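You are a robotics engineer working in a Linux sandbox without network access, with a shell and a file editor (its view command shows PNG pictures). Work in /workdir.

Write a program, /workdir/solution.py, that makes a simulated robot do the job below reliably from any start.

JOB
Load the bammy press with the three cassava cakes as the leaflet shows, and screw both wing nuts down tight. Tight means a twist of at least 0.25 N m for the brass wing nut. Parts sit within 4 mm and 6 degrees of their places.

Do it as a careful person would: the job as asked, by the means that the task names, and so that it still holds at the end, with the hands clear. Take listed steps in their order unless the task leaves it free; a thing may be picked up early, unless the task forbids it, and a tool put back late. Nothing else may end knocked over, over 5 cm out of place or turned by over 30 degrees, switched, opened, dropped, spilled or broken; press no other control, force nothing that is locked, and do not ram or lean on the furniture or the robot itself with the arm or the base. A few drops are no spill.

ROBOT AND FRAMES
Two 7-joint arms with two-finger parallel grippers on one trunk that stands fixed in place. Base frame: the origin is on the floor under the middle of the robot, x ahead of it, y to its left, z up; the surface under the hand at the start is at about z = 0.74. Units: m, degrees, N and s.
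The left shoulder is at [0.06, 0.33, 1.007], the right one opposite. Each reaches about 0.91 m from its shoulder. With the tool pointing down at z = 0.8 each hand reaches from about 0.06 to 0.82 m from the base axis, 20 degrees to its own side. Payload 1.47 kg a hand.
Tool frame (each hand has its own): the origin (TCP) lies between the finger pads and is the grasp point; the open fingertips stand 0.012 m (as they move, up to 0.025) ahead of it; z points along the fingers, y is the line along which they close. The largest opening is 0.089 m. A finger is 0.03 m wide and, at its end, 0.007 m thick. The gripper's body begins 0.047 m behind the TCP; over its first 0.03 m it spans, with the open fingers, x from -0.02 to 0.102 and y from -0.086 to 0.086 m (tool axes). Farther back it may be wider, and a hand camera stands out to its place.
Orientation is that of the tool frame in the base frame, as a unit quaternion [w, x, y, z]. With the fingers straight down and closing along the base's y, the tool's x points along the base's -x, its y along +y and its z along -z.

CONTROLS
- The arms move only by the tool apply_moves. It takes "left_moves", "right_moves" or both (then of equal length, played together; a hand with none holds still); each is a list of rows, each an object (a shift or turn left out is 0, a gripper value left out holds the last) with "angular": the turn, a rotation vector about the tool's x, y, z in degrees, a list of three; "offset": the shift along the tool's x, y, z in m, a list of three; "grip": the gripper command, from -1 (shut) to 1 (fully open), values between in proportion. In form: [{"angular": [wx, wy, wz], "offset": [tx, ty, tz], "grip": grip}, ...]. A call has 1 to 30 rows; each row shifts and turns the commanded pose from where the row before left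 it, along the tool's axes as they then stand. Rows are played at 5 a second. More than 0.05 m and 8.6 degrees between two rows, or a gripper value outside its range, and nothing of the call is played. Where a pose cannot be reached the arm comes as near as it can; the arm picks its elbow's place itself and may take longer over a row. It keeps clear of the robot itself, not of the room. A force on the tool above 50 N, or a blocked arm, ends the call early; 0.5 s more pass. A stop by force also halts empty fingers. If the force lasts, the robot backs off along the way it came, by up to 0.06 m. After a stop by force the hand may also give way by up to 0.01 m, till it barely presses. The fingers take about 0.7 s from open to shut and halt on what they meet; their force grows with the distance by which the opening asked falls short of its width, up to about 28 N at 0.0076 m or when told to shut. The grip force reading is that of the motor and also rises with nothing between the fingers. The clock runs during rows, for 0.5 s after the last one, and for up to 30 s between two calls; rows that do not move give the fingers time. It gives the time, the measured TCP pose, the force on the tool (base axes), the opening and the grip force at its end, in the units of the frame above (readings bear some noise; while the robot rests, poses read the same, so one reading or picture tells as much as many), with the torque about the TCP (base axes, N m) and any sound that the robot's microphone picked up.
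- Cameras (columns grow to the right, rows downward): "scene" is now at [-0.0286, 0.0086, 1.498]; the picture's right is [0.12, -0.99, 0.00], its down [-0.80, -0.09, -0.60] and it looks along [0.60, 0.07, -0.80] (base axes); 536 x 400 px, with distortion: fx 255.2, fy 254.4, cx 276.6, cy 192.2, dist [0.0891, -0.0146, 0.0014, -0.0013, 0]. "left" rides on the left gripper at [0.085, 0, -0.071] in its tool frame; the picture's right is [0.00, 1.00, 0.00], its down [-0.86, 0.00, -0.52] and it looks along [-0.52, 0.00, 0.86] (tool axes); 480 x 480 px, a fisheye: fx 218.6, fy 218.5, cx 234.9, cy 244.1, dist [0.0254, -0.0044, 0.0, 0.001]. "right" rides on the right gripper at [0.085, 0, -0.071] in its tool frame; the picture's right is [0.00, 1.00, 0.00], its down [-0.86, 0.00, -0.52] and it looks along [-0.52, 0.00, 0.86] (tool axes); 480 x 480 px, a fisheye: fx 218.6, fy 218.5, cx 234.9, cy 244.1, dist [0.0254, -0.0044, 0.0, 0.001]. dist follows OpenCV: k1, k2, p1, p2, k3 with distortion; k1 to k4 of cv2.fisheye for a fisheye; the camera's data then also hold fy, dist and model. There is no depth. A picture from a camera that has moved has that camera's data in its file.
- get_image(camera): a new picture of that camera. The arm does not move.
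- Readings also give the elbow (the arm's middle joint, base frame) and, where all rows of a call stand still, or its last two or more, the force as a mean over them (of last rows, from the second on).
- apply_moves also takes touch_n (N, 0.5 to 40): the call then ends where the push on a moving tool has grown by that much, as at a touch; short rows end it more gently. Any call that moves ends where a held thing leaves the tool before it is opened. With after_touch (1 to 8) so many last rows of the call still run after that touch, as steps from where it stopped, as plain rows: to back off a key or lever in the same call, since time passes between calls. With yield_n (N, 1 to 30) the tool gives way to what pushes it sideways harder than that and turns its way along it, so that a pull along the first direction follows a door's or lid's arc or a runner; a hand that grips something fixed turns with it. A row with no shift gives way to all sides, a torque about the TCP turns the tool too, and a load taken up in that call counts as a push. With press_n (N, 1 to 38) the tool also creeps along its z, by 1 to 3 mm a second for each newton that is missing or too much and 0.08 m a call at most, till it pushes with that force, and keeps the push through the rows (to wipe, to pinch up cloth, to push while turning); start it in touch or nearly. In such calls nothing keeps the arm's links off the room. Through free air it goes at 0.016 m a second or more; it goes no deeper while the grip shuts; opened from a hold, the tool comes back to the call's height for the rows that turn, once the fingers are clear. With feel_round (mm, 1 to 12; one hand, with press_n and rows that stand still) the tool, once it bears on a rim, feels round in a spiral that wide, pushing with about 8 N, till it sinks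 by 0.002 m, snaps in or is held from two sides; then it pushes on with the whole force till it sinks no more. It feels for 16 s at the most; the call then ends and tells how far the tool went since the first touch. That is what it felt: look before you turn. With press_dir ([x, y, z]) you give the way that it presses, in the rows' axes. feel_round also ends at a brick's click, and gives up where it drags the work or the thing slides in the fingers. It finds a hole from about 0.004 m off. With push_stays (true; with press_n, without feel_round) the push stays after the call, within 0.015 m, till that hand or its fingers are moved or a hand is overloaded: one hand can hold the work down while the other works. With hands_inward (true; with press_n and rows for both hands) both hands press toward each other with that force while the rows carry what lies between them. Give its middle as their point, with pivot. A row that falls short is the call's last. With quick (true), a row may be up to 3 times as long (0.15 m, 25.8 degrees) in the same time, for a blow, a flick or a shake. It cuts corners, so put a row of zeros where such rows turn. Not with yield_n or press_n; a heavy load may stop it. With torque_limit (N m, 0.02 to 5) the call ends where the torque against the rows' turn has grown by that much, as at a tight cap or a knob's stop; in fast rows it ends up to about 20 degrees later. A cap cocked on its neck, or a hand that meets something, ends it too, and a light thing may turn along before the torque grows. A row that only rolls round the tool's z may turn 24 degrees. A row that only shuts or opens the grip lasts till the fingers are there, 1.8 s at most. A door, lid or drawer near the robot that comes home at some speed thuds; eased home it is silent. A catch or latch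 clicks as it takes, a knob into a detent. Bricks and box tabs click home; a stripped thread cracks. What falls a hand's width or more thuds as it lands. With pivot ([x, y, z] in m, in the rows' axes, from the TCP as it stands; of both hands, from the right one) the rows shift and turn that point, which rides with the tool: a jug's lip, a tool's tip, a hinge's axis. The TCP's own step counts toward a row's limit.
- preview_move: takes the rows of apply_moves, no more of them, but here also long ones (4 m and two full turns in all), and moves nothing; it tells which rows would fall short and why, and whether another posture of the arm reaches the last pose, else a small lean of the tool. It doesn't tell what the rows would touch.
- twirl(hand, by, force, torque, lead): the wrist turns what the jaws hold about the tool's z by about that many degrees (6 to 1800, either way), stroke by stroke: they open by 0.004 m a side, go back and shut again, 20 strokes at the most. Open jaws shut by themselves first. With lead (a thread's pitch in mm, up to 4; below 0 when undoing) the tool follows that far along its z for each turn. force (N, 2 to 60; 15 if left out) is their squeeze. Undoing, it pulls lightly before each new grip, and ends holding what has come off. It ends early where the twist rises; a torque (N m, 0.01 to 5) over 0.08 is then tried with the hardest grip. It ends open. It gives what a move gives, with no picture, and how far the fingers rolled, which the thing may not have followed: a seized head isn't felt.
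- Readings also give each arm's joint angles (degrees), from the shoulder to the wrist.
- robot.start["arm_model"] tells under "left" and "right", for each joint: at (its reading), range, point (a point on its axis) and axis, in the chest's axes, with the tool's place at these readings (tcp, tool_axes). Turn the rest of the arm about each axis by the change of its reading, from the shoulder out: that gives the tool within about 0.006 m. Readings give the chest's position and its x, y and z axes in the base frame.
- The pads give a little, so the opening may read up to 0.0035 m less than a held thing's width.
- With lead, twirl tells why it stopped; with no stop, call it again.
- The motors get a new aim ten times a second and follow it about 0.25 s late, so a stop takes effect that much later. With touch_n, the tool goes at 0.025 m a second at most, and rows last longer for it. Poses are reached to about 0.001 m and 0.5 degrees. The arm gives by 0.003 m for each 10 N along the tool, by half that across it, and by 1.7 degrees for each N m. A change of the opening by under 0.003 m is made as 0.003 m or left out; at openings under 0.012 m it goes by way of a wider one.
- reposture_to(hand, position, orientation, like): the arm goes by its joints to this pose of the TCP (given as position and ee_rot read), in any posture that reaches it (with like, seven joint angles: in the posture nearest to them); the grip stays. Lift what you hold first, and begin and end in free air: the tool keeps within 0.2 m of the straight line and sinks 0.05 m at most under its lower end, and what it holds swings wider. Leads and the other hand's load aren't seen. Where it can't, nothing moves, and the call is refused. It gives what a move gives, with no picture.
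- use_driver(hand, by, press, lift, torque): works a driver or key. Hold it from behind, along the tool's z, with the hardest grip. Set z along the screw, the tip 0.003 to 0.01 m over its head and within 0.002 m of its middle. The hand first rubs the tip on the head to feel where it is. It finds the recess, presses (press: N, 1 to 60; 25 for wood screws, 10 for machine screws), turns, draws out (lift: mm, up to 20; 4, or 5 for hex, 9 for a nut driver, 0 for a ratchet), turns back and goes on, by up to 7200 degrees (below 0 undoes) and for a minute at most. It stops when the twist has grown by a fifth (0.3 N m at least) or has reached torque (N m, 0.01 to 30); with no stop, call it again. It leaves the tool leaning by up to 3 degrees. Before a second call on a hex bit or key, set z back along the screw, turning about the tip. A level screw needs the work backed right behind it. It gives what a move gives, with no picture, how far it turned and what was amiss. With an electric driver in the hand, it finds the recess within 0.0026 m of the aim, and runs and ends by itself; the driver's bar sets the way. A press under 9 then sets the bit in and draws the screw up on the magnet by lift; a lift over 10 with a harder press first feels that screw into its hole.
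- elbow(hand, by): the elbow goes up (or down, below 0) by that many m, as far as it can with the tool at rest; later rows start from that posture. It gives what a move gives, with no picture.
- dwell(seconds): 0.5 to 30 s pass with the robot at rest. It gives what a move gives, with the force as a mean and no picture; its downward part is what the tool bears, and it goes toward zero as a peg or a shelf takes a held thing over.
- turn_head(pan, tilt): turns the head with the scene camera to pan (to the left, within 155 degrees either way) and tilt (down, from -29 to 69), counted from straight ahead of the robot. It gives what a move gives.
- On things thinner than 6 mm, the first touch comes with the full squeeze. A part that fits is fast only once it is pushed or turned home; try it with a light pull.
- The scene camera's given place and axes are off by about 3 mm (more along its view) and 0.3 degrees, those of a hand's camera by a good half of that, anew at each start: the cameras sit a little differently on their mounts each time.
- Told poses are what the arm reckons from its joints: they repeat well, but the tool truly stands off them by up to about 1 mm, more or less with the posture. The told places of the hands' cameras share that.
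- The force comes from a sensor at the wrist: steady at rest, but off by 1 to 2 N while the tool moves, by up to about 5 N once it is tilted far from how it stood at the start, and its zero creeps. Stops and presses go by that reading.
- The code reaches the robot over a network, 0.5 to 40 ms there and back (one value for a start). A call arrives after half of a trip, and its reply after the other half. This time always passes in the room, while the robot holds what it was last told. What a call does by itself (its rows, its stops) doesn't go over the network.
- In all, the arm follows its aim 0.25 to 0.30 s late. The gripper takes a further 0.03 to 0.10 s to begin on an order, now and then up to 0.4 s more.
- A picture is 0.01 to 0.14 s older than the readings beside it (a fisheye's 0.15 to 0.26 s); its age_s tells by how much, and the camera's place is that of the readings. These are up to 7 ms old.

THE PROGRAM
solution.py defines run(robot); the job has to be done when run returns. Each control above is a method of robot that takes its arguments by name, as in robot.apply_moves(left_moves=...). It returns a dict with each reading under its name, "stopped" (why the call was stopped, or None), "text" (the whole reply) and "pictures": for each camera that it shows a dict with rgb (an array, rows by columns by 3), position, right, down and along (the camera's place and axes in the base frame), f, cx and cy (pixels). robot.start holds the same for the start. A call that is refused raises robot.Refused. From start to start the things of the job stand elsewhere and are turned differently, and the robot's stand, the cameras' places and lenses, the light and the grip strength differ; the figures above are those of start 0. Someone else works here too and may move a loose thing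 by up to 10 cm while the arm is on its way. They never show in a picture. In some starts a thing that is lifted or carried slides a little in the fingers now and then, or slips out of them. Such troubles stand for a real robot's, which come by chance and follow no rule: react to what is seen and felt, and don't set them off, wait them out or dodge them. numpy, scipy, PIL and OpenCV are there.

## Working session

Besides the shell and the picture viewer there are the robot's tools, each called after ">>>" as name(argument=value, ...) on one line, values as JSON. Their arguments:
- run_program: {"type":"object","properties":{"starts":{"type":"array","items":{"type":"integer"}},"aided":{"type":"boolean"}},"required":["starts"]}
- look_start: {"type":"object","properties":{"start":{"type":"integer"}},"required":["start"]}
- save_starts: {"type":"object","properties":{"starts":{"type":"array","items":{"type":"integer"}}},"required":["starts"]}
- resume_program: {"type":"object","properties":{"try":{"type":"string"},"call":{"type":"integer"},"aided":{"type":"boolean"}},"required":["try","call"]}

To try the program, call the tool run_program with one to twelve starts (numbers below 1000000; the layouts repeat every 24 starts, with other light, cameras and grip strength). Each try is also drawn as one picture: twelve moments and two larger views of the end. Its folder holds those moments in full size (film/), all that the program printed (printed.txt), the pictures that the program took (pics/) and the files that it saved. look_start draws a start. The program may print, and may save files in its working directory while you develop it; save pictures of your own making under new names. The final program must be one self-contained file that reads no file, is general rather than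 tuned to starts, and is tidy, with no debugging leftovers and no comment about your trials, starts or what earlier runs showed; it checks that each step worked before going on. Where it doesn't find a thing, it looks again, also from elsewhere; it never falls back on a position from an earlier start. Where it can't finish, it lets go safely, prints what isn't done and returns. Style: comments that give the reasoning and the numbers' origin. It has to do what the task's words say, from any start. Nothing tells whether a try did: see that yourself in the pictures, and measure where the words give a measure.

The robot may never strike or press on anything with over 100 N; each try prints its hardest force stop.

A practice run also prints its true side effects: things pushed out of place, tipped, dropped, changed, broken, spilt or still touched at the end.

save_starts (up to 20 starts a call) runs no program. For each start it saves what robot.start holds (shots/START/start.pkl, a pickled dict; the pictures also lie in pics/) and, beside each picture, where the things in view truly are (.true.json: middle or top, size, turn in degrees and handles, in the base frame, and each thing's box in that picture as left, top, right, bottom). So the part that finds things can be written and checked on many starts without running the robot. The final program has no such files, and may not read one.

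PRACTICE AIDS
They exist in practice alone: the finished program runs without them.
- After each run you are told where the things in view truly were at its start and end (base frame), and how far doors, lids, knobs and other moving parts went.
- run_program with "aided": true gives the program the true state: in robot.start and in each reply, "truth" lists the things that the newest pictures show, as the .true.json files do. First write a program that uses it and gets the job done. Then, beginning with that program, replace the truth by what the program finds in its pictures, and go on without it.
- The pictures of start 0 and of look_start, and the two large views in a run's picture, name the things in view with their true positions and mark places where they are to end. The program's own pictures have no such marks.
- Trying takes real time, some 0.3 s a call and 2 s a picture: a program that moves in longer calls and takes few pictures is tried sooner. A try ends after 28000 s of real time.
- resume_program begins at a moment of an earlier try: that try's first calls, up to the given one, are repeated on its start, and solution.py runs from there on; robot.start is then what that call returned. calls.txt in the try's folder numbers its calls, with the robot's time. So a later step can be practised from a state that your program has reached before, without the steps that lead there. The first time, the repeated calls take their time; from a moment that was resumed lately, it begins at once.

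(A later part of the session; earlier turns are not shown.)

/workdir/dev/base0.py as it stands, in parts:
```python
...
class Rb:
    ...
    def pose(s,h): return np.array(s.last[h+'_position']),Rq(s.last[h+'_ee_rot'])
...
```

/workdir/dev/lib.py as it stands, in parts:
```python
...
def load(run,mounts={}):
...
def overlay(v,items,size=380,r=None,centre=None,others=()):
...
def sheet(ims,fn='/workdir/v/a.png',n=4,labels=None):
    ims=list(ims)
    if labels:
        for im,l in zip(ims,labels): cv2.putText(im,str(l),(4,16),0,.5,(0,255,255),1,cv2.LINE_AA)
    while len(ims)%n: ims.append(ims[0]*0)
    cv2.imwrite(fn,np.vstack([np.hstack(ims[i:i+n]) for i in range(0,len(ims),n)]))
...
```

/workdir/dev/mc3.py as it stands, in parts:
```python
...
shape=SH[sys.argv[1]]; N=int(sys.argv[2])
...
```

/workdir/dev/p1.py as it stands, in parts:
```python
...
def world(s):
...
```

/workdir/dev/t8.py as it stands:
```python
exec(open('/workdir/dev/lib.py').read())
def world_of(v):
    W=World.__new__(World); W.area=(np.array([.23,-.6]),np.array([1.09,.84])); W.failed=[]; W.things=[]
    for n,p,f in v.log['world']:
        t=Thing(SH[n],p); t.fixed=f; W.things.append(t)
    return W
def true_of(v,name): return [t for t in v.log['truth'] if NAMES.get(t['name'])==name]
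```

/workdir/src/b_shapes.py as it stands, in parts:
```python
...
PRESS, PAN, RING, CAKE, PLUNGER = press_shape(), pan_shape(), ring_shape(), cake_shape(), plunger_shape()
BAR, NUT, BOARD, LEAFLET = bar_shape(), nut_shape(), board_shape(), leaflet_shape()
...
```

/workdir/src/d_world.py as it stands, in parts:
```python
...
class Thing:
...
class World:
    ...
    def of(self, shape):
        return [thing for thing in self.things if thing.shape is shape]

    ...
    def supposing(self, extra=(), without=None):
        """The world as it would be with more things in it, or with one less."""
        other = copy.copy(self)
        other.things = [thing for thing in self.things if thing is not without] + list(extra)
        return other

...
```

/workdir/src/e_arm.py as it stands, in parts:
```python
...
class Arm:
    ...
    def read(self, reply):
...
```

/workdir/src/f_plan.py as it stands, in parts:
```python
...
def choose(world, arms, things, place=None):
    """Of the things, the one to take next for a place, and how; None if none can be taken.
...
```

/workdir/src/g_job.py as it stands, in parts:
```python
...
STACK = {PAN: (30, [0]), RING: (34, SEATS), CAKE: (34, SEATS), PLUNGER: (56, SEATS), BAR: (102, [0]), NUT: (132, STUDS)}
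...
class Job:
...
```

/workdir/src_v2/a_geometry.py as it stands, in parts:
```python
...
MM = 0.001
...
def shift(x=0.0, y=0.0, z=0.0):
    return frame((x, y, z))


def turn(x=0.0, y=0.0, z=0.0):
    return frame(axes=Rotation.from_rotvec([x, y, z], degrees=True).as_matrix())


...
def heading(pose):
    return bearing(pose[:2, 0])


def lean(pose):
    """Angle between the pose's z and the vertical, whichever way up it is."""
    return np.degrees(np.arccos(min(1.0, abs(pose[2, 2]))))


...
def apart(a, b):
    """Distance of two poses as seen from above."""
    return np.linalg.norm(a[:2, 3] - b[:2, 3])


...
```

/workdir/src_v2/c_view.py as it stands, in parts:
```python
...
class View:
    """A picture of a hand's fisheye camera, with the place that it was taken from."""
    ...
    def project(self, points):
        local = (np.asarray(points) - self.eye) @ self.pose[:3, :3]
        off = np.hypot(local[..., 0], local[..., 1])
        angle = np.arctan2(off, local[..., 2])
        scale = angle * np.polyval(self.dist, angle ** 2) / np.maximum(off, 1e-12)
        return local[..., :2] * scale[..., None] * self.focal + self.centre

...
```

>>> run_program(starts=[208,209,210,211,212,213,214,215,216,217,218,219], aided=false)

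```text
start 208: the program ran to its end; ended at 1014 s after 700 calls; force stops 0; side effects: none; picture: runs/034_start208/film.png
truly, at the start (base frame, m): drip pan middle [0.492, 0.52, 0.749], turned 15.0 degrees; pierced ring middle [0.727, 0.558, 0.759], turned -152.0 degrees; cassava cake middle [0.686, -0.084, 0.751], turned -110.0 degrees; wooden plunger middle [0.442, 0.081, 0.763], turned -86.0 degrees; pierced ring middle [0.502, 0.685, 0.759], turned -68.0 degrees; cassava cake middle [0.744, -0.209, 0.751], turned -28.0 degrees; wooden plunger middle [0.781, -0.045, 0.763], turned 82.0 degrees; pierced ring middle [0.441, 0.266, 0.759], turned -123.0 degrees; cassava cake middle [0.661, -0.286, 0.751], turned -60.0 degrees; wooden plunger middle [0.696, -0.003, 0.763], turned 178.0 degrees; press bar middle [0.767, 0.217, 0.751], turned -96.0 degrees; brass wing nut middle [0.691, 0.437, 0.752], turned -154.0 degrees; brass wing nut middle [0.394, -0.068, 0.752], turned 44.0 degrees; cassava board middle [0.538, -0.115, 0.746], turned -90.0 degrees
truly, at the end (base frame, m): drip pan middle [0.589, 0.219, 0.779], turned -90.0 degrees; pierced ring middle [0.589, 0.142, 0.793], turned -15.0 degrees; wooden plunger middle [0.589, 0.296, 0.819], turned -27.0 degrees; pierced ring middle [0.59, 0.295, 0.793], turned -128.0 degrees; wooden plunger middle [0.59, 0.142, 0.819], turned -38.0 degrees; pierced ring middle [0.589, 0.219, 0.793], turned -123.0 degrees; wooden plunger middle [0.588, 0.22, 0.819], turned -124.0 degrees; press bar middle [0.588, 0.22, 0.853], turned 90.0 degrees; brass wing nut middle [0.588, 0.368, 0.876], turned -88.0 degrees; brass wing nut middle [0.588, 0.072, 0.876], turned 123.0 degrees
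The press is loaded and both wing nuts are tight.

start 209: the program ran to its end; ended at 983 s after 704 calls; force stops 0; side effects: none; picture: runs/034_start209/film.png
truly, at the start (base frame, m): drip pan middle [0.4, 0.145, 0.749], turned 81.0 degrees; pierced ring middle [0.642, 0.576, 0.759], turned 170.0 degrees; cassava cake middle [0.56, -0.094, 0.763], turned 163.0 degrees; wooden plunger middle [0.648, -0.119, 0.763], turned 52.0 degrees; pierced ring middle [0.504, 0.529, 0.759], turned -178.0 degrees; cassava cake middle [0.439, -0.189, 0.751], turned 22.0 degrees; wooden plunger middle [0.758, -0.308, 0.763], turned -33.0 degrees; pierced ring middle [0.837, 0.453, 0.759], turned -123.0 degrees; cassava cake middle [0.573, -0.334, 0.763], turned -95.0 degrees; wooden plunger middle [0.769, -0.027, 0.763], turned 68.0 degrees; press bar middle [0.737, 0.19, 0.751], turned -91.0 degrees; brass wing nut middle [0.636, 0.331, 0.752], turned 125.0 degrees; brass wing nut middle [0.63, -0.241, 0.752], turned 55.0 degrees; cassava board middle [0.538, -0.216, 0.746], turned -90.0 degrees
truly, at the end (base frame, m): drip pan middle [0.588, 0.12, 0.779], turned 90.0 degrees; pierced ring middle [0.589, 0.196, 0.793], turned 50.0 degrees; wooden plunger middle [0.586, 0.121, 0.819], turned 171.0 degrees; pierced ring middle [0.587, 0.121, 0.793], turned 136.0 degrees; wooden plunger middle [0.588, 0.045, 0.819], turned -5.0 degrees; pierced ring middle [0.588, 0.045, 0.793], turned -34.0 degrees; wooden plunger middle [0.589, 0.196, 0.819], turned 127.0 degrees; press bar middle [0.587, 0.12, 0.853], turned -90.0 degrees; brass wing nut middle [0.588, 0.268, 0.876], turned 51.0 degrees; brass wing nut middle [0.588, -0.028, 0.876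], turned -103.0 degrees; cassava board middle [0.538, -0.216, 0.746], turned -90.0 degrees
Trying again: the right arm did not get where it was sent (stopped in row 9 (right hand): the held thing left the tool; the commanded pose is now the measured one).
Trying again: the right arm did not get where it was sent (stopped in row 17 (right hand): the held thing left the tool; the commanded pose is now the measured one).
Trying again: the right arm did not get where it was sent (stopped in row 7 (right hand): the held thing left the tool; the commanded pose is now the measured one).
The press is loaded and both wing nuts are tight.

start 210: the program ran to its end; ended at 877 s after 606 calls; force stops 0; side effects: none; picture: runs/034_start210/film.png
truly, at the start (base frame, m): drip pan middle [0.536, 0.45, 0.749], turned 70.0 degrees; pierced ring middle [0.769, 0.53, 0.759], turned 177.0 degrees; cassava cake middle [0.487, -0.205, 0.763], turned -71.0 degrees; wooden plunger middle [0.613, -0.163, 0.763], turned 138.0 degrees; pierced ring middle [0.714, 0.343, 0.759], turned -178.0 degrees; cassava cake middle [0.656, -0.295, 0.751], turned -20.0 degrees; wooden plunger middle [0.427, 0.116, 0.763], turned 90.0 degrees; pierced ring middle [0.481, 0.231, 0.759], turned 1.0 degrees; cassava cake middle [0.74, -0.332, 0.751], turned 113.0 degrees; wooden plunger middle [0.474, -0.387, 0.763], turned 3.0 degrees; press bar middle [0.734, 0.082, 0.751], turned -101.0 degrees; brass wing nut middle [0.689, 0.585, 0.752], turned 165.0 degrees; brass wing nut middle [0.716, -0.164, 0.752], turned -101.0 degrees; cassava board middle [0.472, -0.208, 0.746], turned -99.0 degrees
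truly, at the end (base frame, m): drip pan middle [0.589, 0.119, 0.779], turned 90.0 degrees; pierced ring middle [0.589, 0.043, 0.793], turned -107.0 degrees; wooden plunger middle [0.588, 0.12, 0.819], turned -101.0 degrees; pierced ring middle [0.59, 0.194, 0.793], turned 17.0 degrees; wooden plunger middle [0.59, 0.195, 0.819], turned 150.0 degrees; pierced ring middle [0.589, 0.119, 0.793], turned -58.0 degrees; wooden plunger middle [0.588, 0.043, 0.819], turned 33.0 degrees; press bar middle [0.588, 0.12, 0.853], turned 90.0 degrees; brass wing nut middle [0.588, 0.268, 0.876], turned -141.0 degrees; brass wing nut middle [0.588, -0.028, 0.876], turned -63.0 degrees; cassava board middle [0.472, -0.208, 0.746], turned -99.0 degrees
Trying again: the left arm did not get where it was sent (stopped in row 3 (left hand): the held thing left the tool; the commanded pose is now the measured one).
The press is loaded and both wing nuts are tight.

start 211: the program ran to its end; ended at 1238 s after 791 calls; force stops 0; side effects: none; picture: runs/034_start211/film.png
truly, at the start (base frame, m): drip pan middle [0.408, 0.337, 0.749], turned 57.0 degrees; pierced ring middle [0.623, 0.408, 0.759], turned 151.0 degrees; cassava cake middle [0.414, -0.129, 0.763], turned -147.0 degrees; wooden plunger middle [0.619, -0.204, 0.763], turned -179.0 degrees; pierced ring middle [0.756, 0.414, 0.759], turned 63.0 degrees; cassava cake middle [0.742, -0.356, 0.751], turned 89.0 degrees; wooden plunger middle [0.745, -0.248, 0.763], turned 126.0 degrees; pierced ring middle [0.671, 0.319, 0.759], turned 88.0 degrees; cassava cake middle [0.386, 0.001, 0.751], turned -131.0 degrees; wooden plunger middle [0.902, -0.213, 0.763], turned -106.0 degrees;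 press bar middle [0.718, 0.07, 0.751], turned -90.0 degrees; brass wing nut middle [0.67, 0.052, 0.752], turned -74.0 degrees; brass wing nut middle [0.697, -0.169, 0.752], turned 104.0 degrees; cassava board middle [0.422, -0.168, 0.746], turned -96.0 degrees
truly, at the end (base frame, m): drip pan middle [0.588, 0.07, 0.779], turned 89.0 degrees; pierced ring middle [0.589, 0.146, 0.793], turned -14.0 degrees; wooden plunger middle [0.587, 0.071, 0.819], turned -58.0 degrees; pierced ring middle [0.587, -0.005, 0.793], turned -136.0 degrees; wooden plunger middle [0.587, -0.004, 0.819], turned 144.0 degrees; pierced ring middle [0.587, 0.071, 0.793], turned 71.0 degrees; wooden plunger middle [0.59, 0.145, 0.819], turned 133.0 degrees; press bar middle [0.588, 0.069, 0.853], turned -90.0 degrees; brass wing nut middle [0.683, 0.106, 0.748], turned -90.0 degrees; brass wing nut middle [0.588, 0.218, 0.876], turned -148.0 degrees; cassava board middle [0.422, -0.168, 0.746], turned -96.0 degrees
Trying again: the nut lies otherwise than was thought.
Trying again: the ring is not where it was.
Trying again: no nut can be taken.
Trying again: no nut can be taken.
Trying again: no nut can be taken.
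Trying again: the nut is not where it was.
Trying again: the nut is not where it was.
Trying again: no nut can be taken.
Trying again: no nut can be taken.
Trying again: no nut can be taken.
Trying again: no nut can be taken.
Trying again: no nut can be taken.
Trying again: no nut can be taken.
Trying again: no nut can be taken.
Not finished, as no nut could be put in its place. Still to be put in: nut.

start 212: the program ran to its end; ended at 953 s after 651 calls; force stops 0; side effects: none; picture: runs/034_start212/film.png
truly, at the start (base frame, m): drip pan middle [0.567, 0.327, 0.749], turned -89.0 degrees; pierced ring middle [0.717, 0.369, 0.759], turned -140.0 degrees; cassava cake middle [0.616, -0.57, 0.751], turned 173.0 degrees; wooden plunger middle [0.891, -0.331, 0.763], turned -156.0 degrees; pierced ring middle [0.736, 0.218, 0.759], turned -171.0 degrees; cassava cake middle [0.701, -0.577, 0.751], turned -163.0 degrees; wooden plunger middle [0.796, -0.025, 0.763], turned 178.0 degrees; pierced ring middle [0.462, 0.111, 0.759], turned -2.0 degrees; cassava cake middle [0.454, -0.338, 0.761], turned 122.0 degrees; wooden plunger middle [0.696, -0.362, 0.763], turned 83.0 degrees; press bar middle [0.718, -0.08, 0.751], turned -90.0 degrees; brass wing nut middle [0.427, 0.256, 0.752], turned 82.0 degrees; brass wing nut middle [0.667, -0.057, 0.752], turned 92.0 degrees; cassava board middle [0.484, -0.281, 0.746], turned -69.0 degrees
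truly, at the end (base frame, m): drip pan middle [0.588, -0.08, 0.779], turned -90.0 degrees; pierced ring middle [0.588, -0.003, 0.793], turned 55.0 degrees; wooden plunger middle [0.587, -0.154, 0.819], turned -66.0 degrees; pierced ring middle [0.588, -0.08, 0.793], turned -171.0 degrees; wooden plunger middle [0.588, -0.081, 0.819], turned 56.0 degrees; pierced ring middle [0.587, -0.155, 0.793], turned 117.0 degrees; wooden plunger middle [0.588, -0.002, 0.819], turned 99.0 degrees; press bar middle [0.587, -0.079, 0.853], turned -90.0 degrees; brass wing nut middle [0.588, 0.068, 0.876], turned 51.0 degrees; brass wing nut middle [0.588, -0.228, 0.876], turned -124.0 degrees; cassava board middle [0.484, -0.281, 0.746], turned -69.0 degrees
The press is loaded and both wing nuts are tight.

start 213: the program ran to its end; ended at 886 s after 612 calls; force stops 0; side effects: none; picture: runs/034_start213/film.png
truly, at the start (base frame, m): drip pan middle [0.442, 0.4, 0.749], turned 69.0 degrees; pierced ring middle [0.609, 0.555, 0.759], turned -13.0 degrees; cassava cake middle [0.507, -0.092, 0.751], turned -104.0 degrees; wooden plunger middle [0.846, -0.261, 0.763], turned 27.0 degrees; pierced ring middle [0.798, 0.375, 0.759], turned -3.0 degrees; cassava cake middle [0.63, -0.28, 0.751], turned -20.0 degrees; wooden plunger middle [0.73, -0.319, 0.763], turned 36.0 degrees; pierced ring middle [0.606, 0.365, 0.759], turned 147.0 degrees; cassava cake middle [0.564, -0.384, 0.751], turned 160.0 degrees; wooden plunger middle [0.716, -0.141, 0.763], turned 6.0 degrees; press bar middle [0.718, 0.133, 0.751], turned -96.0 degrees; brass wing nut middle [0.401, 0.111, 0.752], turned 179.0 degrees; brass wing nut middle [0.447, 0.013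, 0.752], turned 152.0 degrees; cassava board middle [0.473, -0.278, 0.746], turned -80.0 degrees
truly, at the end (base frame, m): drip pan middle [0.587, 0.07, 0.779], turned 90.0 degrees; pierced ring middle [0.588, 0.145, 0.793], turned 167.0 degrees; wooden plunger middle [0.589, 0.145, 0.819], turned -94.0 degrees; pierced ring middle [0.587, -0.005, 0.793], turned 87.0 degrees; wooden plunger middle [0.587, -0.005, 0.819], turned 52.0 degrees; pierced ring middle [0.587, 0.071, 0.793], turned 133.0 degrees; wooden plunger middle [0.587, 0.071, 0.819], turned 127.0 degrees; press bar middle [0.587, 0.07, 0.853], turned -90.0 degrees; brass wing nut middle [0.588, 0.218, 0.876], turned -150.0 degrees; brass wing nut middle [0.588, -0.078, 0.876], turned -175.0 degrees; cassava board middle [0.473, -0.278, 0.746], turned -80.0 degrees
Trying again: the cake is not where it was.
The press is loaded and both wing nuts are tight.

start 214: the program ran to its end; ended at 1055 s after 732 calls; force stops 0; side effects: none; picture: runs/034_start214/film.png
truly, at the start (base frame, m): drip pan middle [0.447, 0.421, 0.749], turned -4.0 degrees; pierced ring middle [0.577, 0.266, 0.759], turned -21.0 degrees; cassava cake middle [0.457, -0.217, 0.751], turned -152.0 degrees; wooden plunger middle [0.65, -0.309, 0.763], turned -140.0 degrees; pierced ring middle [0.733, 0.358, 0.759], turned -93.0 degrees; cassava cake middle [0.594, -0.471, 0.759], turned 29.0 degrees; wooden plunger middle [0.426, -0.417, 0.763], turned 12.0 degrees; pierced ring middle [0.873, 0.397, 0.759], turned 15.0 degrees; cassava cake middle [0.744, -0.337, 0.751], turned 72.0 degrees; wooden plunger middle [0.668, -0.219, 0.763], turned -149.0 degrees; press bar middle [0.714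, 0.066, 0.751], turned -92.0 degrees; brass wing nut middle [0.787, -0.027, 0.752], turned 75.0 degrees; brass wing nut middle [0.472, -0.132, 0.752], turned 72.0 degrees; cassava board middle [0.554, -0.33, 0.746], turned -89.0 degrees
truly, at the end (base frame, m): drip pan middle [0.588, 0.021, 0.779], turned -90.0 degrees; pierced ring middle [0.588, 0.021, 0.793], turned -51.0 degrees; wooden plunger middle [0.589, 0.02, 0.819], turned -124.0 degrees; pierced ring middle [0.588, 0.096, 0.793], turned -107.0 degrees; wooden plunger middle [0.588, -0.055, 0.819], turned 43.0 degrees; pierced ring middle [0.588, -0.055, 0.793], turned 103.0 degrees; wooden plunger middle [0.588, 0.095, 0.819], turned -56.0 degrees; press bar middle [0.589, 0.02, 0.853], turned -90.0 degrees; brass wing nut middle [0.588, -0.128, 0.876], turned 103.0 degrees; brass wing nut middle [0.588, 0.168, 0.876], turned 153.0 degrees; cassava board middle [0.554, -0.33, 0.746], turned -89.0 degrees
Trying again: the right arm did not get where it was sent (stopped in row 12 (right hand): the held thing left the tool; the commanded pose is now the measured one).
Trying again: the left arm did not get where it was sent (stopped in row 9 (left hand): the held thing left the tool; the commanded pose is now the measured one).
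The press is loaded and both wing nuts are tight.

start 215: the program ran to its end; ended at 902 s after 623 calls; force stops 0; side effects: none; picture: runs/034_start215/film.png
truly, at the start (base frame, m): drip pan middle [0.431, 0.373, 0.749], turned 81.0 degrees; pierced ring middle [0.689, 0.527, 0.759], turned 70.0 degrees; cassava cake middle [0.746, -0.391, 0.751], turned 179.0 degrees; wooden plunger middle [0.477, -0.149, 0.763], turned 21.0 degrees; pierced ring middle [0.796, 0.36, 0.759], turned -5.0 degrees; cassava cake middle [0.567, -0.474, 0.763], turned -80.0 degrees; wooden plunger middle [0.363, -0.254, 0.763], turned 168.0 degrees; pierced ring middle [0.569, 0.376, 0.759], turned 97.0 degrees; cassava cake middle [0.832, -0.251, 0.751], turned -144.0 degrees; wooden plunger middle [0.744, -0.299, 0.763], turned -53.0 degrees; press bar middle [0.723, 0.058, 0.751], turned 96.0 degrees; brass wing nut middle [0.645, 0.333, 0.752], turned 21.0 degrees; brass wing nut middle [0.825, 0.097, 0.752], turned -39.0 degrees; cassava board middle [0.57, -0.347, 0.746], turned -90.0 degrees
truly, at the end (base frame, m): drip pan middle [0.588, 0.019, 0.779], turned 90.0 degrees; pierced ring middle [0.588, 0.096, 0.793], turned -110.0 degrees; wooden plunger middle [0.588, 0.096, 0.819], turned 20.0 degrees; pierced ring middle [0.587, -0.056, 0.793], turned 71.0 degrees; wooden plunger middle [0.587, 0.021, 0.819], turned 168.0 degrees; pierced ring middle [0.587, 0.02, 0.793], turned 80.0 degrees; wooden plunger middle [0.586, -0.055, 0.819], turned -38.0 degrees; press bar middle [0.589, 0.019, 0.853], turned 90.0 degrees; brass wing nut middle [0.588, 0.168, 0.876], turned 45.0 degrees; brass wing nut middle [0.588, -0.128, 0.876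], turned -71.0 degrees; cassava board middle [0.57, -0.347, 0.746], turned -90.0 degrees
Trying again: the cake is not where it was.
The press is loaded and both wing nuts are tight.

start 216: the program ran to its end; ended at 952 s after 646 calls; force stops 0; side effects: none; picture: runs/034_start216/film.png
truly, at the start (base frame, m): drip pan middle [0.484, 0.473, 0.749], turned -19.0 degrees; pierced ring middle [0.731, 0.635, 0.759], turned 31.0 degrees; cassava cake middle [0.485, -0.184, 0.763], turned -124.0 degrees; wooden plunger middle [0.41, 0.026, 0.763], turned 43.0 degrees; pierced ring middle [0.731, 0.406, 0.759], turned -16.0 degrees; cassava cake middle [0.363, -0.275, 0.751], turned -43.0 degrees; wooden plunger middle [0.69, -0.141, 0.763], turned 129.0 degrees; pierced ring middle [0.503, 0.205, 0.759], turned 124.0 degrees; cassava cake middle [0.735, -0.341, 0.751], turned 23.0 degrees; wooden plunger middle [0.61, -0.407, 0.763], turned -11.0 degrees; press bar middle [0.699, 0.102, 0.751], turned -90.0 degrees; brass wing nut middle [0.723, 0.491, 0.752], turned -34.0 degrees; brass wing nut middle [0.798, -0.079, 0.752], turned -146.0 degrees; cassava board middle [0.471, -0.192, 0.746], turned -111.0 degrees
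truly, at the end (base frame, m): drip pan middle [0.588, 0.12, 0.779], turned -90.0 degrees; pierced ring middle [0.587, 0.044, 0.793], turned 102.0 degrees; wooden plunger middle [0.59, 0.197, 0.819], turned 102.0 degrees; pierced ring middle [0.589, 0.196, 0.793], turned -33.0 degrees; wooden plunger middle [0.588, 0.121, 0.819], turned -111.0 degrees; pierced ring middle [0.588, 0.12, 0.793], turned 34.0 degrees; wooden plunger middle [0.587, 0.044, 0.819], turned 17.0 degrees; press bar middle [0.587, 0.12, 0.853], turned -90.0 degrees; brass wing nut middle [0.588, 0.268, 0.876], turned 83.0 degrees; brass wing nut middle [0.588, -0.028, 0.876], turned 90.0 degrees; cassava board middle [0.471, -0.192, 0.746], turned -111.0 degrees
The press is loaded and both wing nuts are tight.

start 217: the program ran to its end; ended at 911 s after 631 calls; force stops 0; side effects: none; picture: runs/034_start217/film.png
truly, at the start (base frame, m): drip pan middle [0.585, 0.39, 0.749], turned 82.0 degrees; pierced ring middle [0.725, 0.614, 0.759], turned -43.0 degrees; cassava cake middle [0.775, -0.106, 0.751], turned 117.0 degrees; wooden plunger middle [0.708, -0.403, 0.763], turned 81.0 degrees; pierced ring middle [0.776, 0.465, 0.759], turned 56.0 degrees; cassava cake middle [0.462, 0.035, 0.751], turned -8.0 degrees; wooden plunger middle [0.638, -0.315, 0.763], turned -8.0 degrees; pierced ring middle [0.359, 0.252, 0.759], turned 174.0 degrees; cassava cake middle [0.632, -0.198, 0.751], turned 47.0 degrees; wooden plunger middle [0.519, -0.453, 0.763], turned -17.0 degrees; press bar middle [0.77, 0.18, 0.751], turned -80.0 degrees; brass wing nut middle [0.478, 0.165, 0.752], turned 105.0 degrees; brass wing nut middle [0.364, 0.022, 0.752],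 turned 63.0 degrees; cassava board middle [0.538, -0.265, 0.746], turned -90.0 degrees
truly, at the end (base frame, m): drip pan middle [0.588, 0.07, 0.779], turned 90.0 degrees; pierced ring middle [0.588, 0.07, 0.793], turned -12.0 degrees; wooden plunger middle [0.587, 0.07, 0.819], turned -158.0 degrees; pierced ring middle [0.587, -0.006, 0.793], turned 101.0 degrees; wooden plunger middle [0.589, 0.144, 0.819], turned -126.0 degrees; pierced ring middle [0.589, 0.145, 0.793], turned 24.0 degrees; wooden plunger middle [0.587, -0.005, 0.819], turned 13.0 degrees; press bar middle [0.587, 0.07, 0.853], turned 90.0 degrees; brass wing nut middle [0.588, 0.218, 0.876], turned 70.0 degrees; brass wing nut middle [0.588, -0.078, 0.876], turned 46.0 degrees; cassava board middle [0.538, -0.265, 0.746], turned -90.0 degrees
Trying again: the ring is not where it was.
The press is loaded and both wing nuts are tight.

start 218: the program ran to its end; ended at 1058 s after 714 calls; force stops 0; side effects: none; picture: runs/034_start218/film.png
truly, at the start (base frame, m): drip pan middle [0.447, 0.215, 0.749], turned 87.0 degrees; pierced ring middle [0.654, 0.481, 0.759], turned -117.0 degrees; cassava cake middle [0.496, -0.429, 0.751], turned -131.0 degrees; wooden plunger middle [0.639, -0.535, 0.763], turned -31.0 degrees; pierced ring middle [0.903, 0.302, 0.759], turned 136.0 degrees; cassava cake middle [0.761, -0.469, 0.751], turned -51.0 degrees; wooden plunger middle [0.444, -0.024, 0.763], turned -60.0 degrees; pierced ring middle [0.572, 0.257, 0.759], turned -127.0 degrees; cassava cake middle [0.694, -0.187, 0.757], turned 136.0 degrees; wooden plunger middle [0.91, -0.353, 0.763], turned 42.0 degrees; press bar middle [0.742, 0.043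, 0.751], turned 86.0 degrees; brass wing nut middle [0.783, 0.274, 0.752], turned -150.0 degrees; brass wing nut middle [0.769, -0.317, 0.752], turned -168.0 degrees
truly, at the end (base frame, m): drip pan middle [0.637, 0.021, 0.779], turned 90.0 degrees; pierced ring middle [0.638, 0.096, 0.793], turned 123.0 degrees; wooden plunger middle [0.639, 0.02, 0.819], turned 88.0 degrees; pierced ring middle [0.637, -0.054, 0.793], turned -135.0 degrees; wooden plunger middle [0.639, 0.096, 0.819], turned -178.0 degrees; pierced ring middle [0.638, 0.02, 0.793], turned -143.0 degrees; wooden plunger middle [0.638, -0.054, 0.819], turned 131.0 degrees; press bar middle [0.638, 0.02, 0.853], turned 90.0 degrees; brass wing nut middle [0.638, 0.168, 0.876], turned -112.0 degrees; brass wing nut middle [0.638, -0.128, 0.876], turned -77.0 degrees; cassava board middle [0.623, -0.31, 0.746], turned -93.0 degrees
Trying again: the cake is not where it was.
The press is loaded and both wing nuts are tight.

start 219: the program ran to its end; ended at 1038 s after 729 calls; force stops 0; side effects: none; picture: runs/034_start219/film.png
truly, at the start (base frame, m): drip pan middle [0.599, 0.325, 0.749], turned -160.0 degrees; pierced ring middle [0.888, 0.346, 0.759], turned 172.0 degrees; cassava cake middle [0.676, -0.39, 0.751], turned -57.0 degrees; wooden plunger middle [0.576, -0.28, 0.763], turned -25.0 degrees; pierced ring middle [0.549, 0.523, 0.759], turned -44.0 degrees; cassava cake middle [0.523, -0.424, 0.758], turned -103.0 degrees; wooden plunger middle [0.467, 0.031, 0.763], turned 112.0 degrees; pierced ring middle [0.446, 0.147, 0.759], turned 55.0 degrees; cassava cake middle [0.487, -0.245, 0.763], turned -166.0 degrees; wooden plunger middle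 [0.763, -0.367, 0.763], turned 45.0 degrees; press bar middle [0.733, 0.02, 0.751], turned 103.0 degrees; brass wing nut middle [0.768, 0.251, 0.752], turned -13.0 degrees; brass wing nut middle [0.722, -0.221, 0.752], turned 135.0 degrees; cassava board middle [0.469, -0.331, 0.746], turned -92.0 degrees
truly, at the end (base frame, m): drip pan middle [0.589, 0.02, 0.779], turned 90.0 degrees; pierced ring middle [0.588, -0.057, 0.793], turned -81.0 degrees; wooden plunger middle [0.589, 0.021, 0.819], turned -10.0 degrees; pierced ring middle [0.589, 0.096, 0.793], turned -74.0 degrees; wooden plunger middle [0.589, 0.096, 0.819], turned 110.0 degrees; pierced ring middle [0.589, 0.02, 0.793], turned 54.0 degrees; wooden plunger middle [0.588, -0.056, 0.819], turned 75.0 degrees; press bar middle [0.588, 0.019, 0.853], turned 90.0 degrees; brass wing nut middle [0.588, 0.168, 0.876], turned 29.0 degrees; brass wing nut middle [0.588, -0.128, 0.876], turned -135.0 degrees; cassava board middle [0.469, -0.331, 0.746], turned -92.0 degrees
Trying again: the left arm did not get where it was sent (stopped in row 3 (left hand): the held thing left the tool; the commanded pose is now the measured one).
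The press is loaded and both wing nuts are tight.
```

View /workdir/runs/034_start211/film.png

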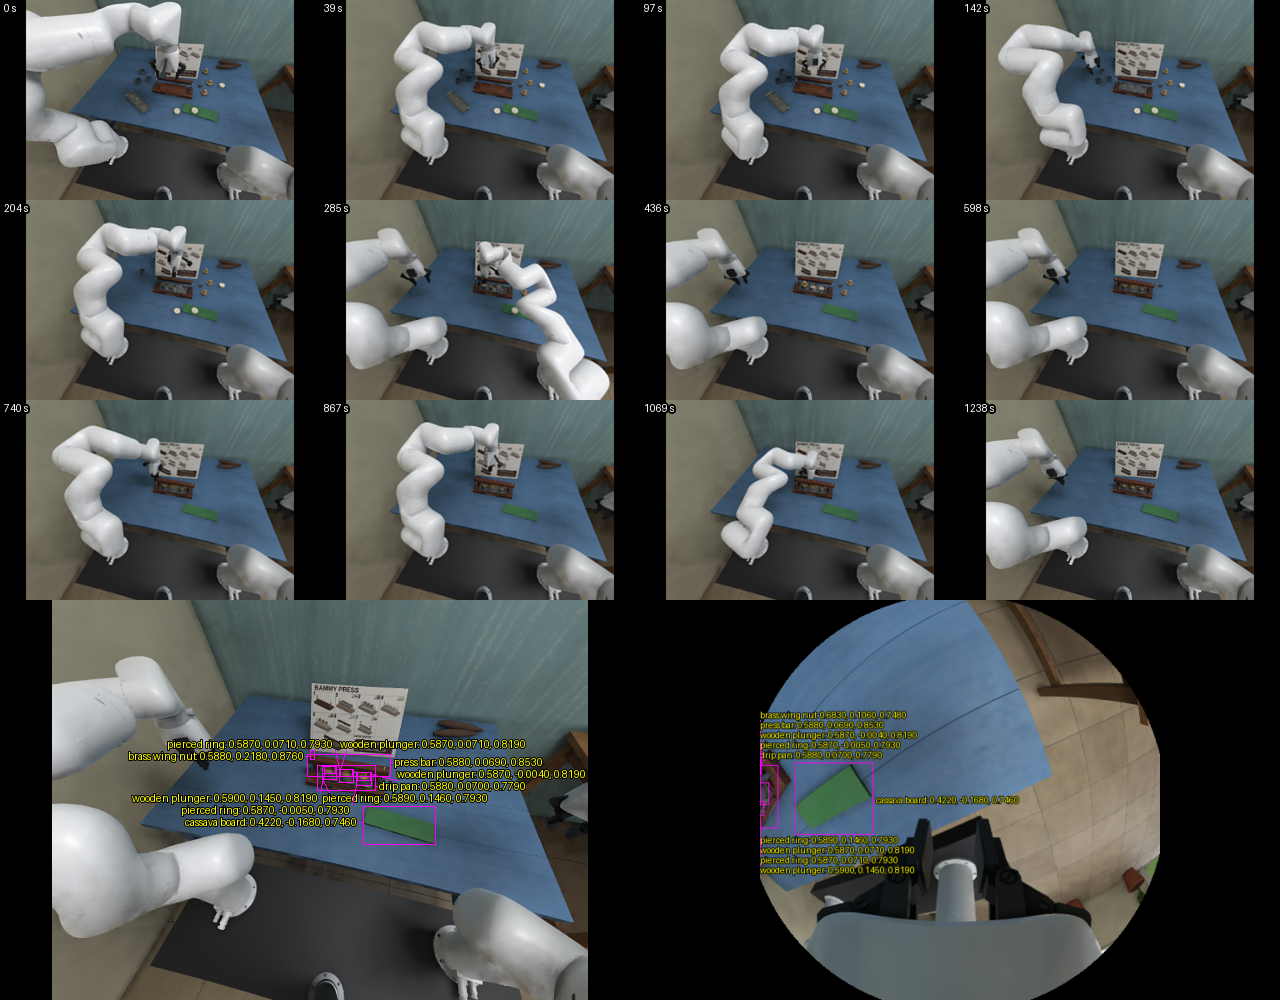

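```bash
cd /workdir; ls runs/034_start211/pics | wc -l; ls runs/034_start211/pics | tail -3; grep -n "get_image" runs/034_start211/calls.txt | awk '{printf "%s:%d ", $1, $2}' | sed 's/[0-9]*:\([0-9]*:\)/\1/g'
```

```text
252
836_left.png
841_left.json
841_left.png
5:8 8:12 11:15 14:19 18:22 21:26 24:30 27:34 31:41 34:45 37:50 40:53 46:64 49:68 52:73 55:77 61:100 66:107 70:111 76:119 80:127 86:134 91:143 95:147 101:154 104:161 110:168 115:176 119:180 125:187 128:193 134:201 139:209 143:213 149:222 153:226 159:233 163:242 169:250 175:260 179:264 187:274 190:279 196:286 202:298 206:302 214:312 217:319 223:325 229:334 233:338 241:347 244:354 250:361 255:368 259:372 265:380 276:405 280:410 286:417 289:423 295:431 301:441 305:445 311:452 314:459 320:466 326:472 332:479 338:485 344:492 349:499 353:504 359:511 362:516 368:524 374:535 378:539 384:547 394:567 398:571 404:578 407:582 413:593 419:604 423:608 429:615 440:644 444:649 450:656 453:660 553:806 566:825 571:833 576:854 588:870 593:878 598:890 611:913 616:920 621:936 627:943 632:950 637:960 643:972 656:992 661:1000 666:1011 680:1036 685:1044 690:1056 703:1078 708:1086 713:1099 726:1118 731:1125 736:1138 749:1158 754:1165 759:1181 772:1201 777:1208 782:1219 
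```

```bash
cd /workdir; cat > dev/crop.py <<'EOF'
"""dev: crops of a clean run's own pictures round a point: run x y z first last [radius mm]"""
exec(open('/workdir/dev/lib.py').read())
run=sys.argv[1]; P=np.array([float(a) for a in sys.argv[2:5]]); which=eval(sys.argv[5]); R=float(sys.argv[6])/1e3
files=[f for f in sorted(glob.glob(f'/workdir/runs/{run}/pics/*.json')) if 'scene' not in f and not f.split('/')[-1].startswith('000')]
times=[l.split()[1] for l in open(f'/workdir/runs/{run}/calls.txt') if 'get_image' in l]
ims=[];lab=[]
for i in which:
    f=files[i]; pic=json.load(open(f)); pic['rgb']=cv2.imread(f[:-4]+'png')[...,::-1]
    v=View(pic,np.eye(4),.08,np.zeros(6),np.eye(4)); d=np.linalg.norm(v.eye-P)
    ims.append(overlay(v,[],250,r=218*R/d,centre=v.project(P))); lab.append('%d t=%s'%(i,times[i]))
print(len(files),len(times)); sheet(ims,n=6,labels=lab)
EOF
python - <<'EOF'
T=[float(l.split()[1]) for l in open('/workdir/runs/034_start211/calls.txt') if 'get_image' in l]
print([(i,int(t)) for i,t in enumerate(T) if t<200 or t>560])
EOF
python dev/crop.py 034_start211 .675 .075 .75 "[14,15,16,17,18,19,20,21,22,23,24,25,26,27,84,85,86,87,88,89,90,91,92,93]" 70
```

```text
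[(0, 8), (1, 12), (2, 15), (3, 19), (4, 22), (5, 26), (6, 30), (7, 34), (8, 41), (9, 45), (10, 50), (11, 53), (12, 64), (13, 68), (14, 73), (15, 77), (16, 100), (17, 107), (18, 111), (19, 119), (20, 127), (21, 134), (22, 143), (23, 147), (24, 154), (25, 161), (26, 168), (27, 176), (28, 180), (29, 187), (30, 193), (79, 567), (80, 571), (81, 578), (82, 582), (83, 593), (84, 604), (85, 608), (86, 615), (87, 644), (88, 649), (89, 656), (90, 660), (91, 806), (92, 825), (93, 833), (94, 854), (95, 870), (96, 878), (97, 890), (98, 913), (99, 920), (100, 936), (101, 943), (102, 950), (103, 960), (104, 972), (105, 992), (106, 1000), (107, 1011), (108, 1036), (109, 1044), (110, 1056), (111, 1078), (112, 1086), (113, 1099), (114, 1118), (115, 1125), (116, 1138), (117, 1158), (118, 1165), (119, 1181), (120, 1201), (121, 1208), (122, 1219)]
123 123
```

View /workdir/v/a.png

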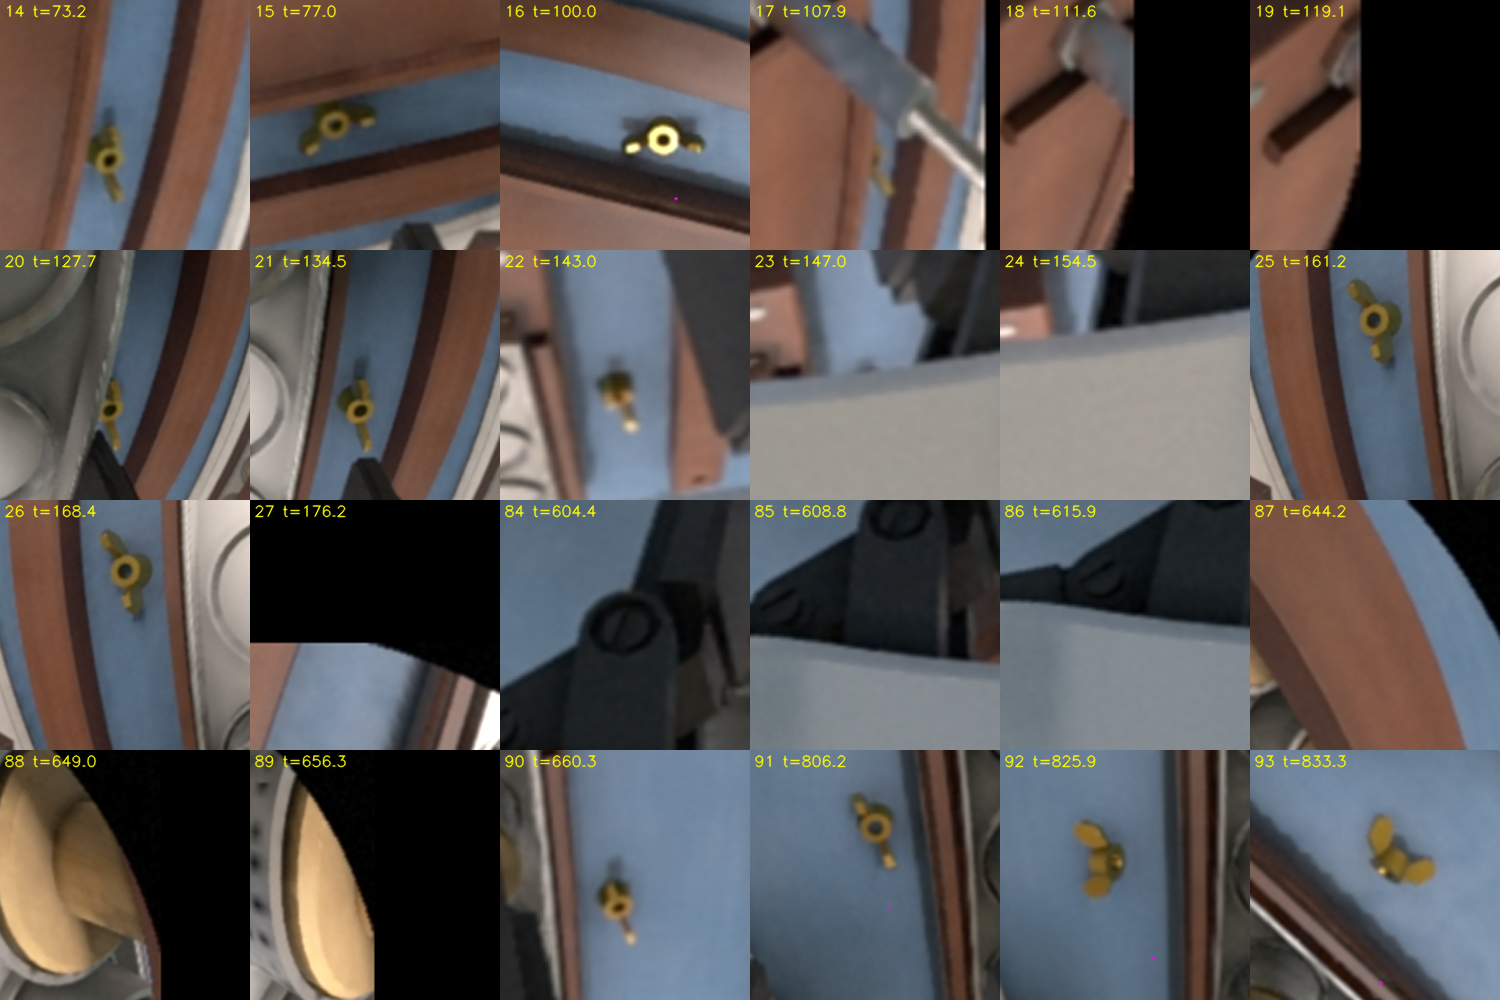

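```bash
cd /workdir; cat > dev/t22.py <<'EOF'
exec(open('/workdir/dev/t8.py').read())
def dbg(*a): pass
class R:
    start=pickle.load(open(sorted(glob.glob('/workdir/shots/*/start.pkl'))[0],'rb'))
V=load('029_start163'); v=[v for v in V if v.log['tag']=='examine'][0]
def mkjob():
    job=Job(R); job.world=world_of(v); job.press=job.world.of(PRESS)[0]
    job.vacant=[Thing(shape,job.press.pose@shift(x*MM,0,h*MM)) for shape,(h,spots) in STACK.items() for x in spots]
    return job
if __name__=='__main__':
    job=mkjob()
    for t in job.world.things: print(t.shape.name,t.pose[:3,3],'%.0f'%heading(t.pose))
    nut=min(job.world.of(NUT),key=lambda t:apart(t.pose,job.press.pose)); p0=nut.pose
    for dx in (-3,-1.5,0,1.5,3):
      for dyaw in (-5,0,5):
        nut.pose=shift(dx*MM)@p0@turn(z=dyaw); c=choose(job.world,job.arms,[nut]); c2=choose(job.world.supposing(without=job.world.of(BAR)[0]),job.arms,[nut])
        print(dx,dyaw,*[c and '%s w%d lean %.0f cost %.1f open %.0f |'%(c[1].arm.side,c[1].grip.width,lean(c[1].tool),c[1].cost,c[1].opening*1e3) for c in (c,c2)])
EOF
python dev/t22.py; cat dev/mc3.py | head -50
```

```text
press [0.5868 0.0692 0.74  ] 90
bar [0.717  0.0691 0.74  ] 90
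pan [0.4069 0.336  0.74  ] 57
board [ 0.4214 -0.1685  0.74  ] 84
leaflet [0.8666 0.0778 0.74  ] 96
plunger [ 0.7429 -0.249   0.74  ] -0
plunger [ 0.9006 -0.214   0.74  ] -0
plunger [ 0.6179 -0.2062  0.74  ] -0
cake [0.3844 0.0009 0.74  ] 1
cake [ 0.7401 -0.356   0.74  ] -0
cake [ 0.4128 -0.1301  0.752 ] 0
ring [0.6699 0.318  0.74  ] 0
ring [0.7549 0.4129 0.74  ] 0
ring [0.6218 0.4074 0.74  ] 0
nut [0.6689 0.0512 0.74  ] 106
nut [ 0.6953 -0.1702  0.74  ] 104
-3 -5 None None
-3 0 None None
-3 5 None None
-1.5 -5 left w45 lean 0 cost 5.6 open 51 | left w45 lean 0 cost 5.6 open 51 |
-1.5 0 None None
-1.5 5 None None
0 -5 left w45 lean 0 cost 3.1 open 55 | left w45 lean 0 cost 3.1 open 55 |
0 0 None right w20 lean 48 cost 10.2 open 26 |
0 5 left w20 lean 0 cost 4.3 open 26 | left w20 lean 0 cost 4.3 open 26 |
1.5 -5 left w45 lean 0 cost 3.1 open 55 | left w45 lean 0 cost 3.1 open 55 |
1.5 0 left w20 lean 0 cost 4.3 open 26 | left w20 lean 0 cost 4.3 open 26 |
1.5 5 left w20 lean 0 cost 4.3 open 26 | left w20 lean 0 cost 4.3 open 26 |
3 -5 left w45 lean 0 cost 3.1 open 55 | left w20 lean 0 cost 4.3 open 26 |
3 0 left w20 lean 0 cost 4.3 open 26 | left w20 lean 0 cost 4.3 open 26 |
3 5 left w20 lean 0 cost 4.3 open 26 | left w20 lean 0 cost 4.3 open 26 |
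exec(open('/workdir/dev/mc.py').read())
import multiprocessing as mp
shape=SH[sys.argv[1]]; N=int(sys.argv[2])
def one(s):
    rng=np.random.default_rng(s); out=[]
    for k in range(N+1):
        J=setup(s); upto(J,shape,COUNT[shape]-1); part=J.world.loose(shape)[0]
        p=displaced(J,part,rng,.04,.1) if k else part.pose
        if p is None: continue
        part.pose=p; c=choose(J.world,J.arms,[part],J.vacant[0].pose)
        if c: h=c[1]; kind='square' if h.square else 'side%.0f'%np.degrees(np.arcsin(abs(h.tool[2,1])))
        else:
            d=Planner(J.world,part).dragging(J.arms); kind='drag%.0f'%lean(d[1]) if d else 'NONE'
        out.append((k>0,kind,s,p))
    return out
with mp.Pool(2) as P: R_=sum(P.map(one,sorted(WS)),[])
for moved in (False,True): print(moved,collections.Counter(r[1] for r in R_ if r[0]==moved))
for r in R_:
    if r[1] not in('square','side0'): print(r[0],r[1],r[2],(r[3][:2,3]*1e3).round(),round(heading(r[3])%180))
pickle.dump(R_,open('/workdir/dev/mc3_%s.pkl'%shape.name,'wb'))
```

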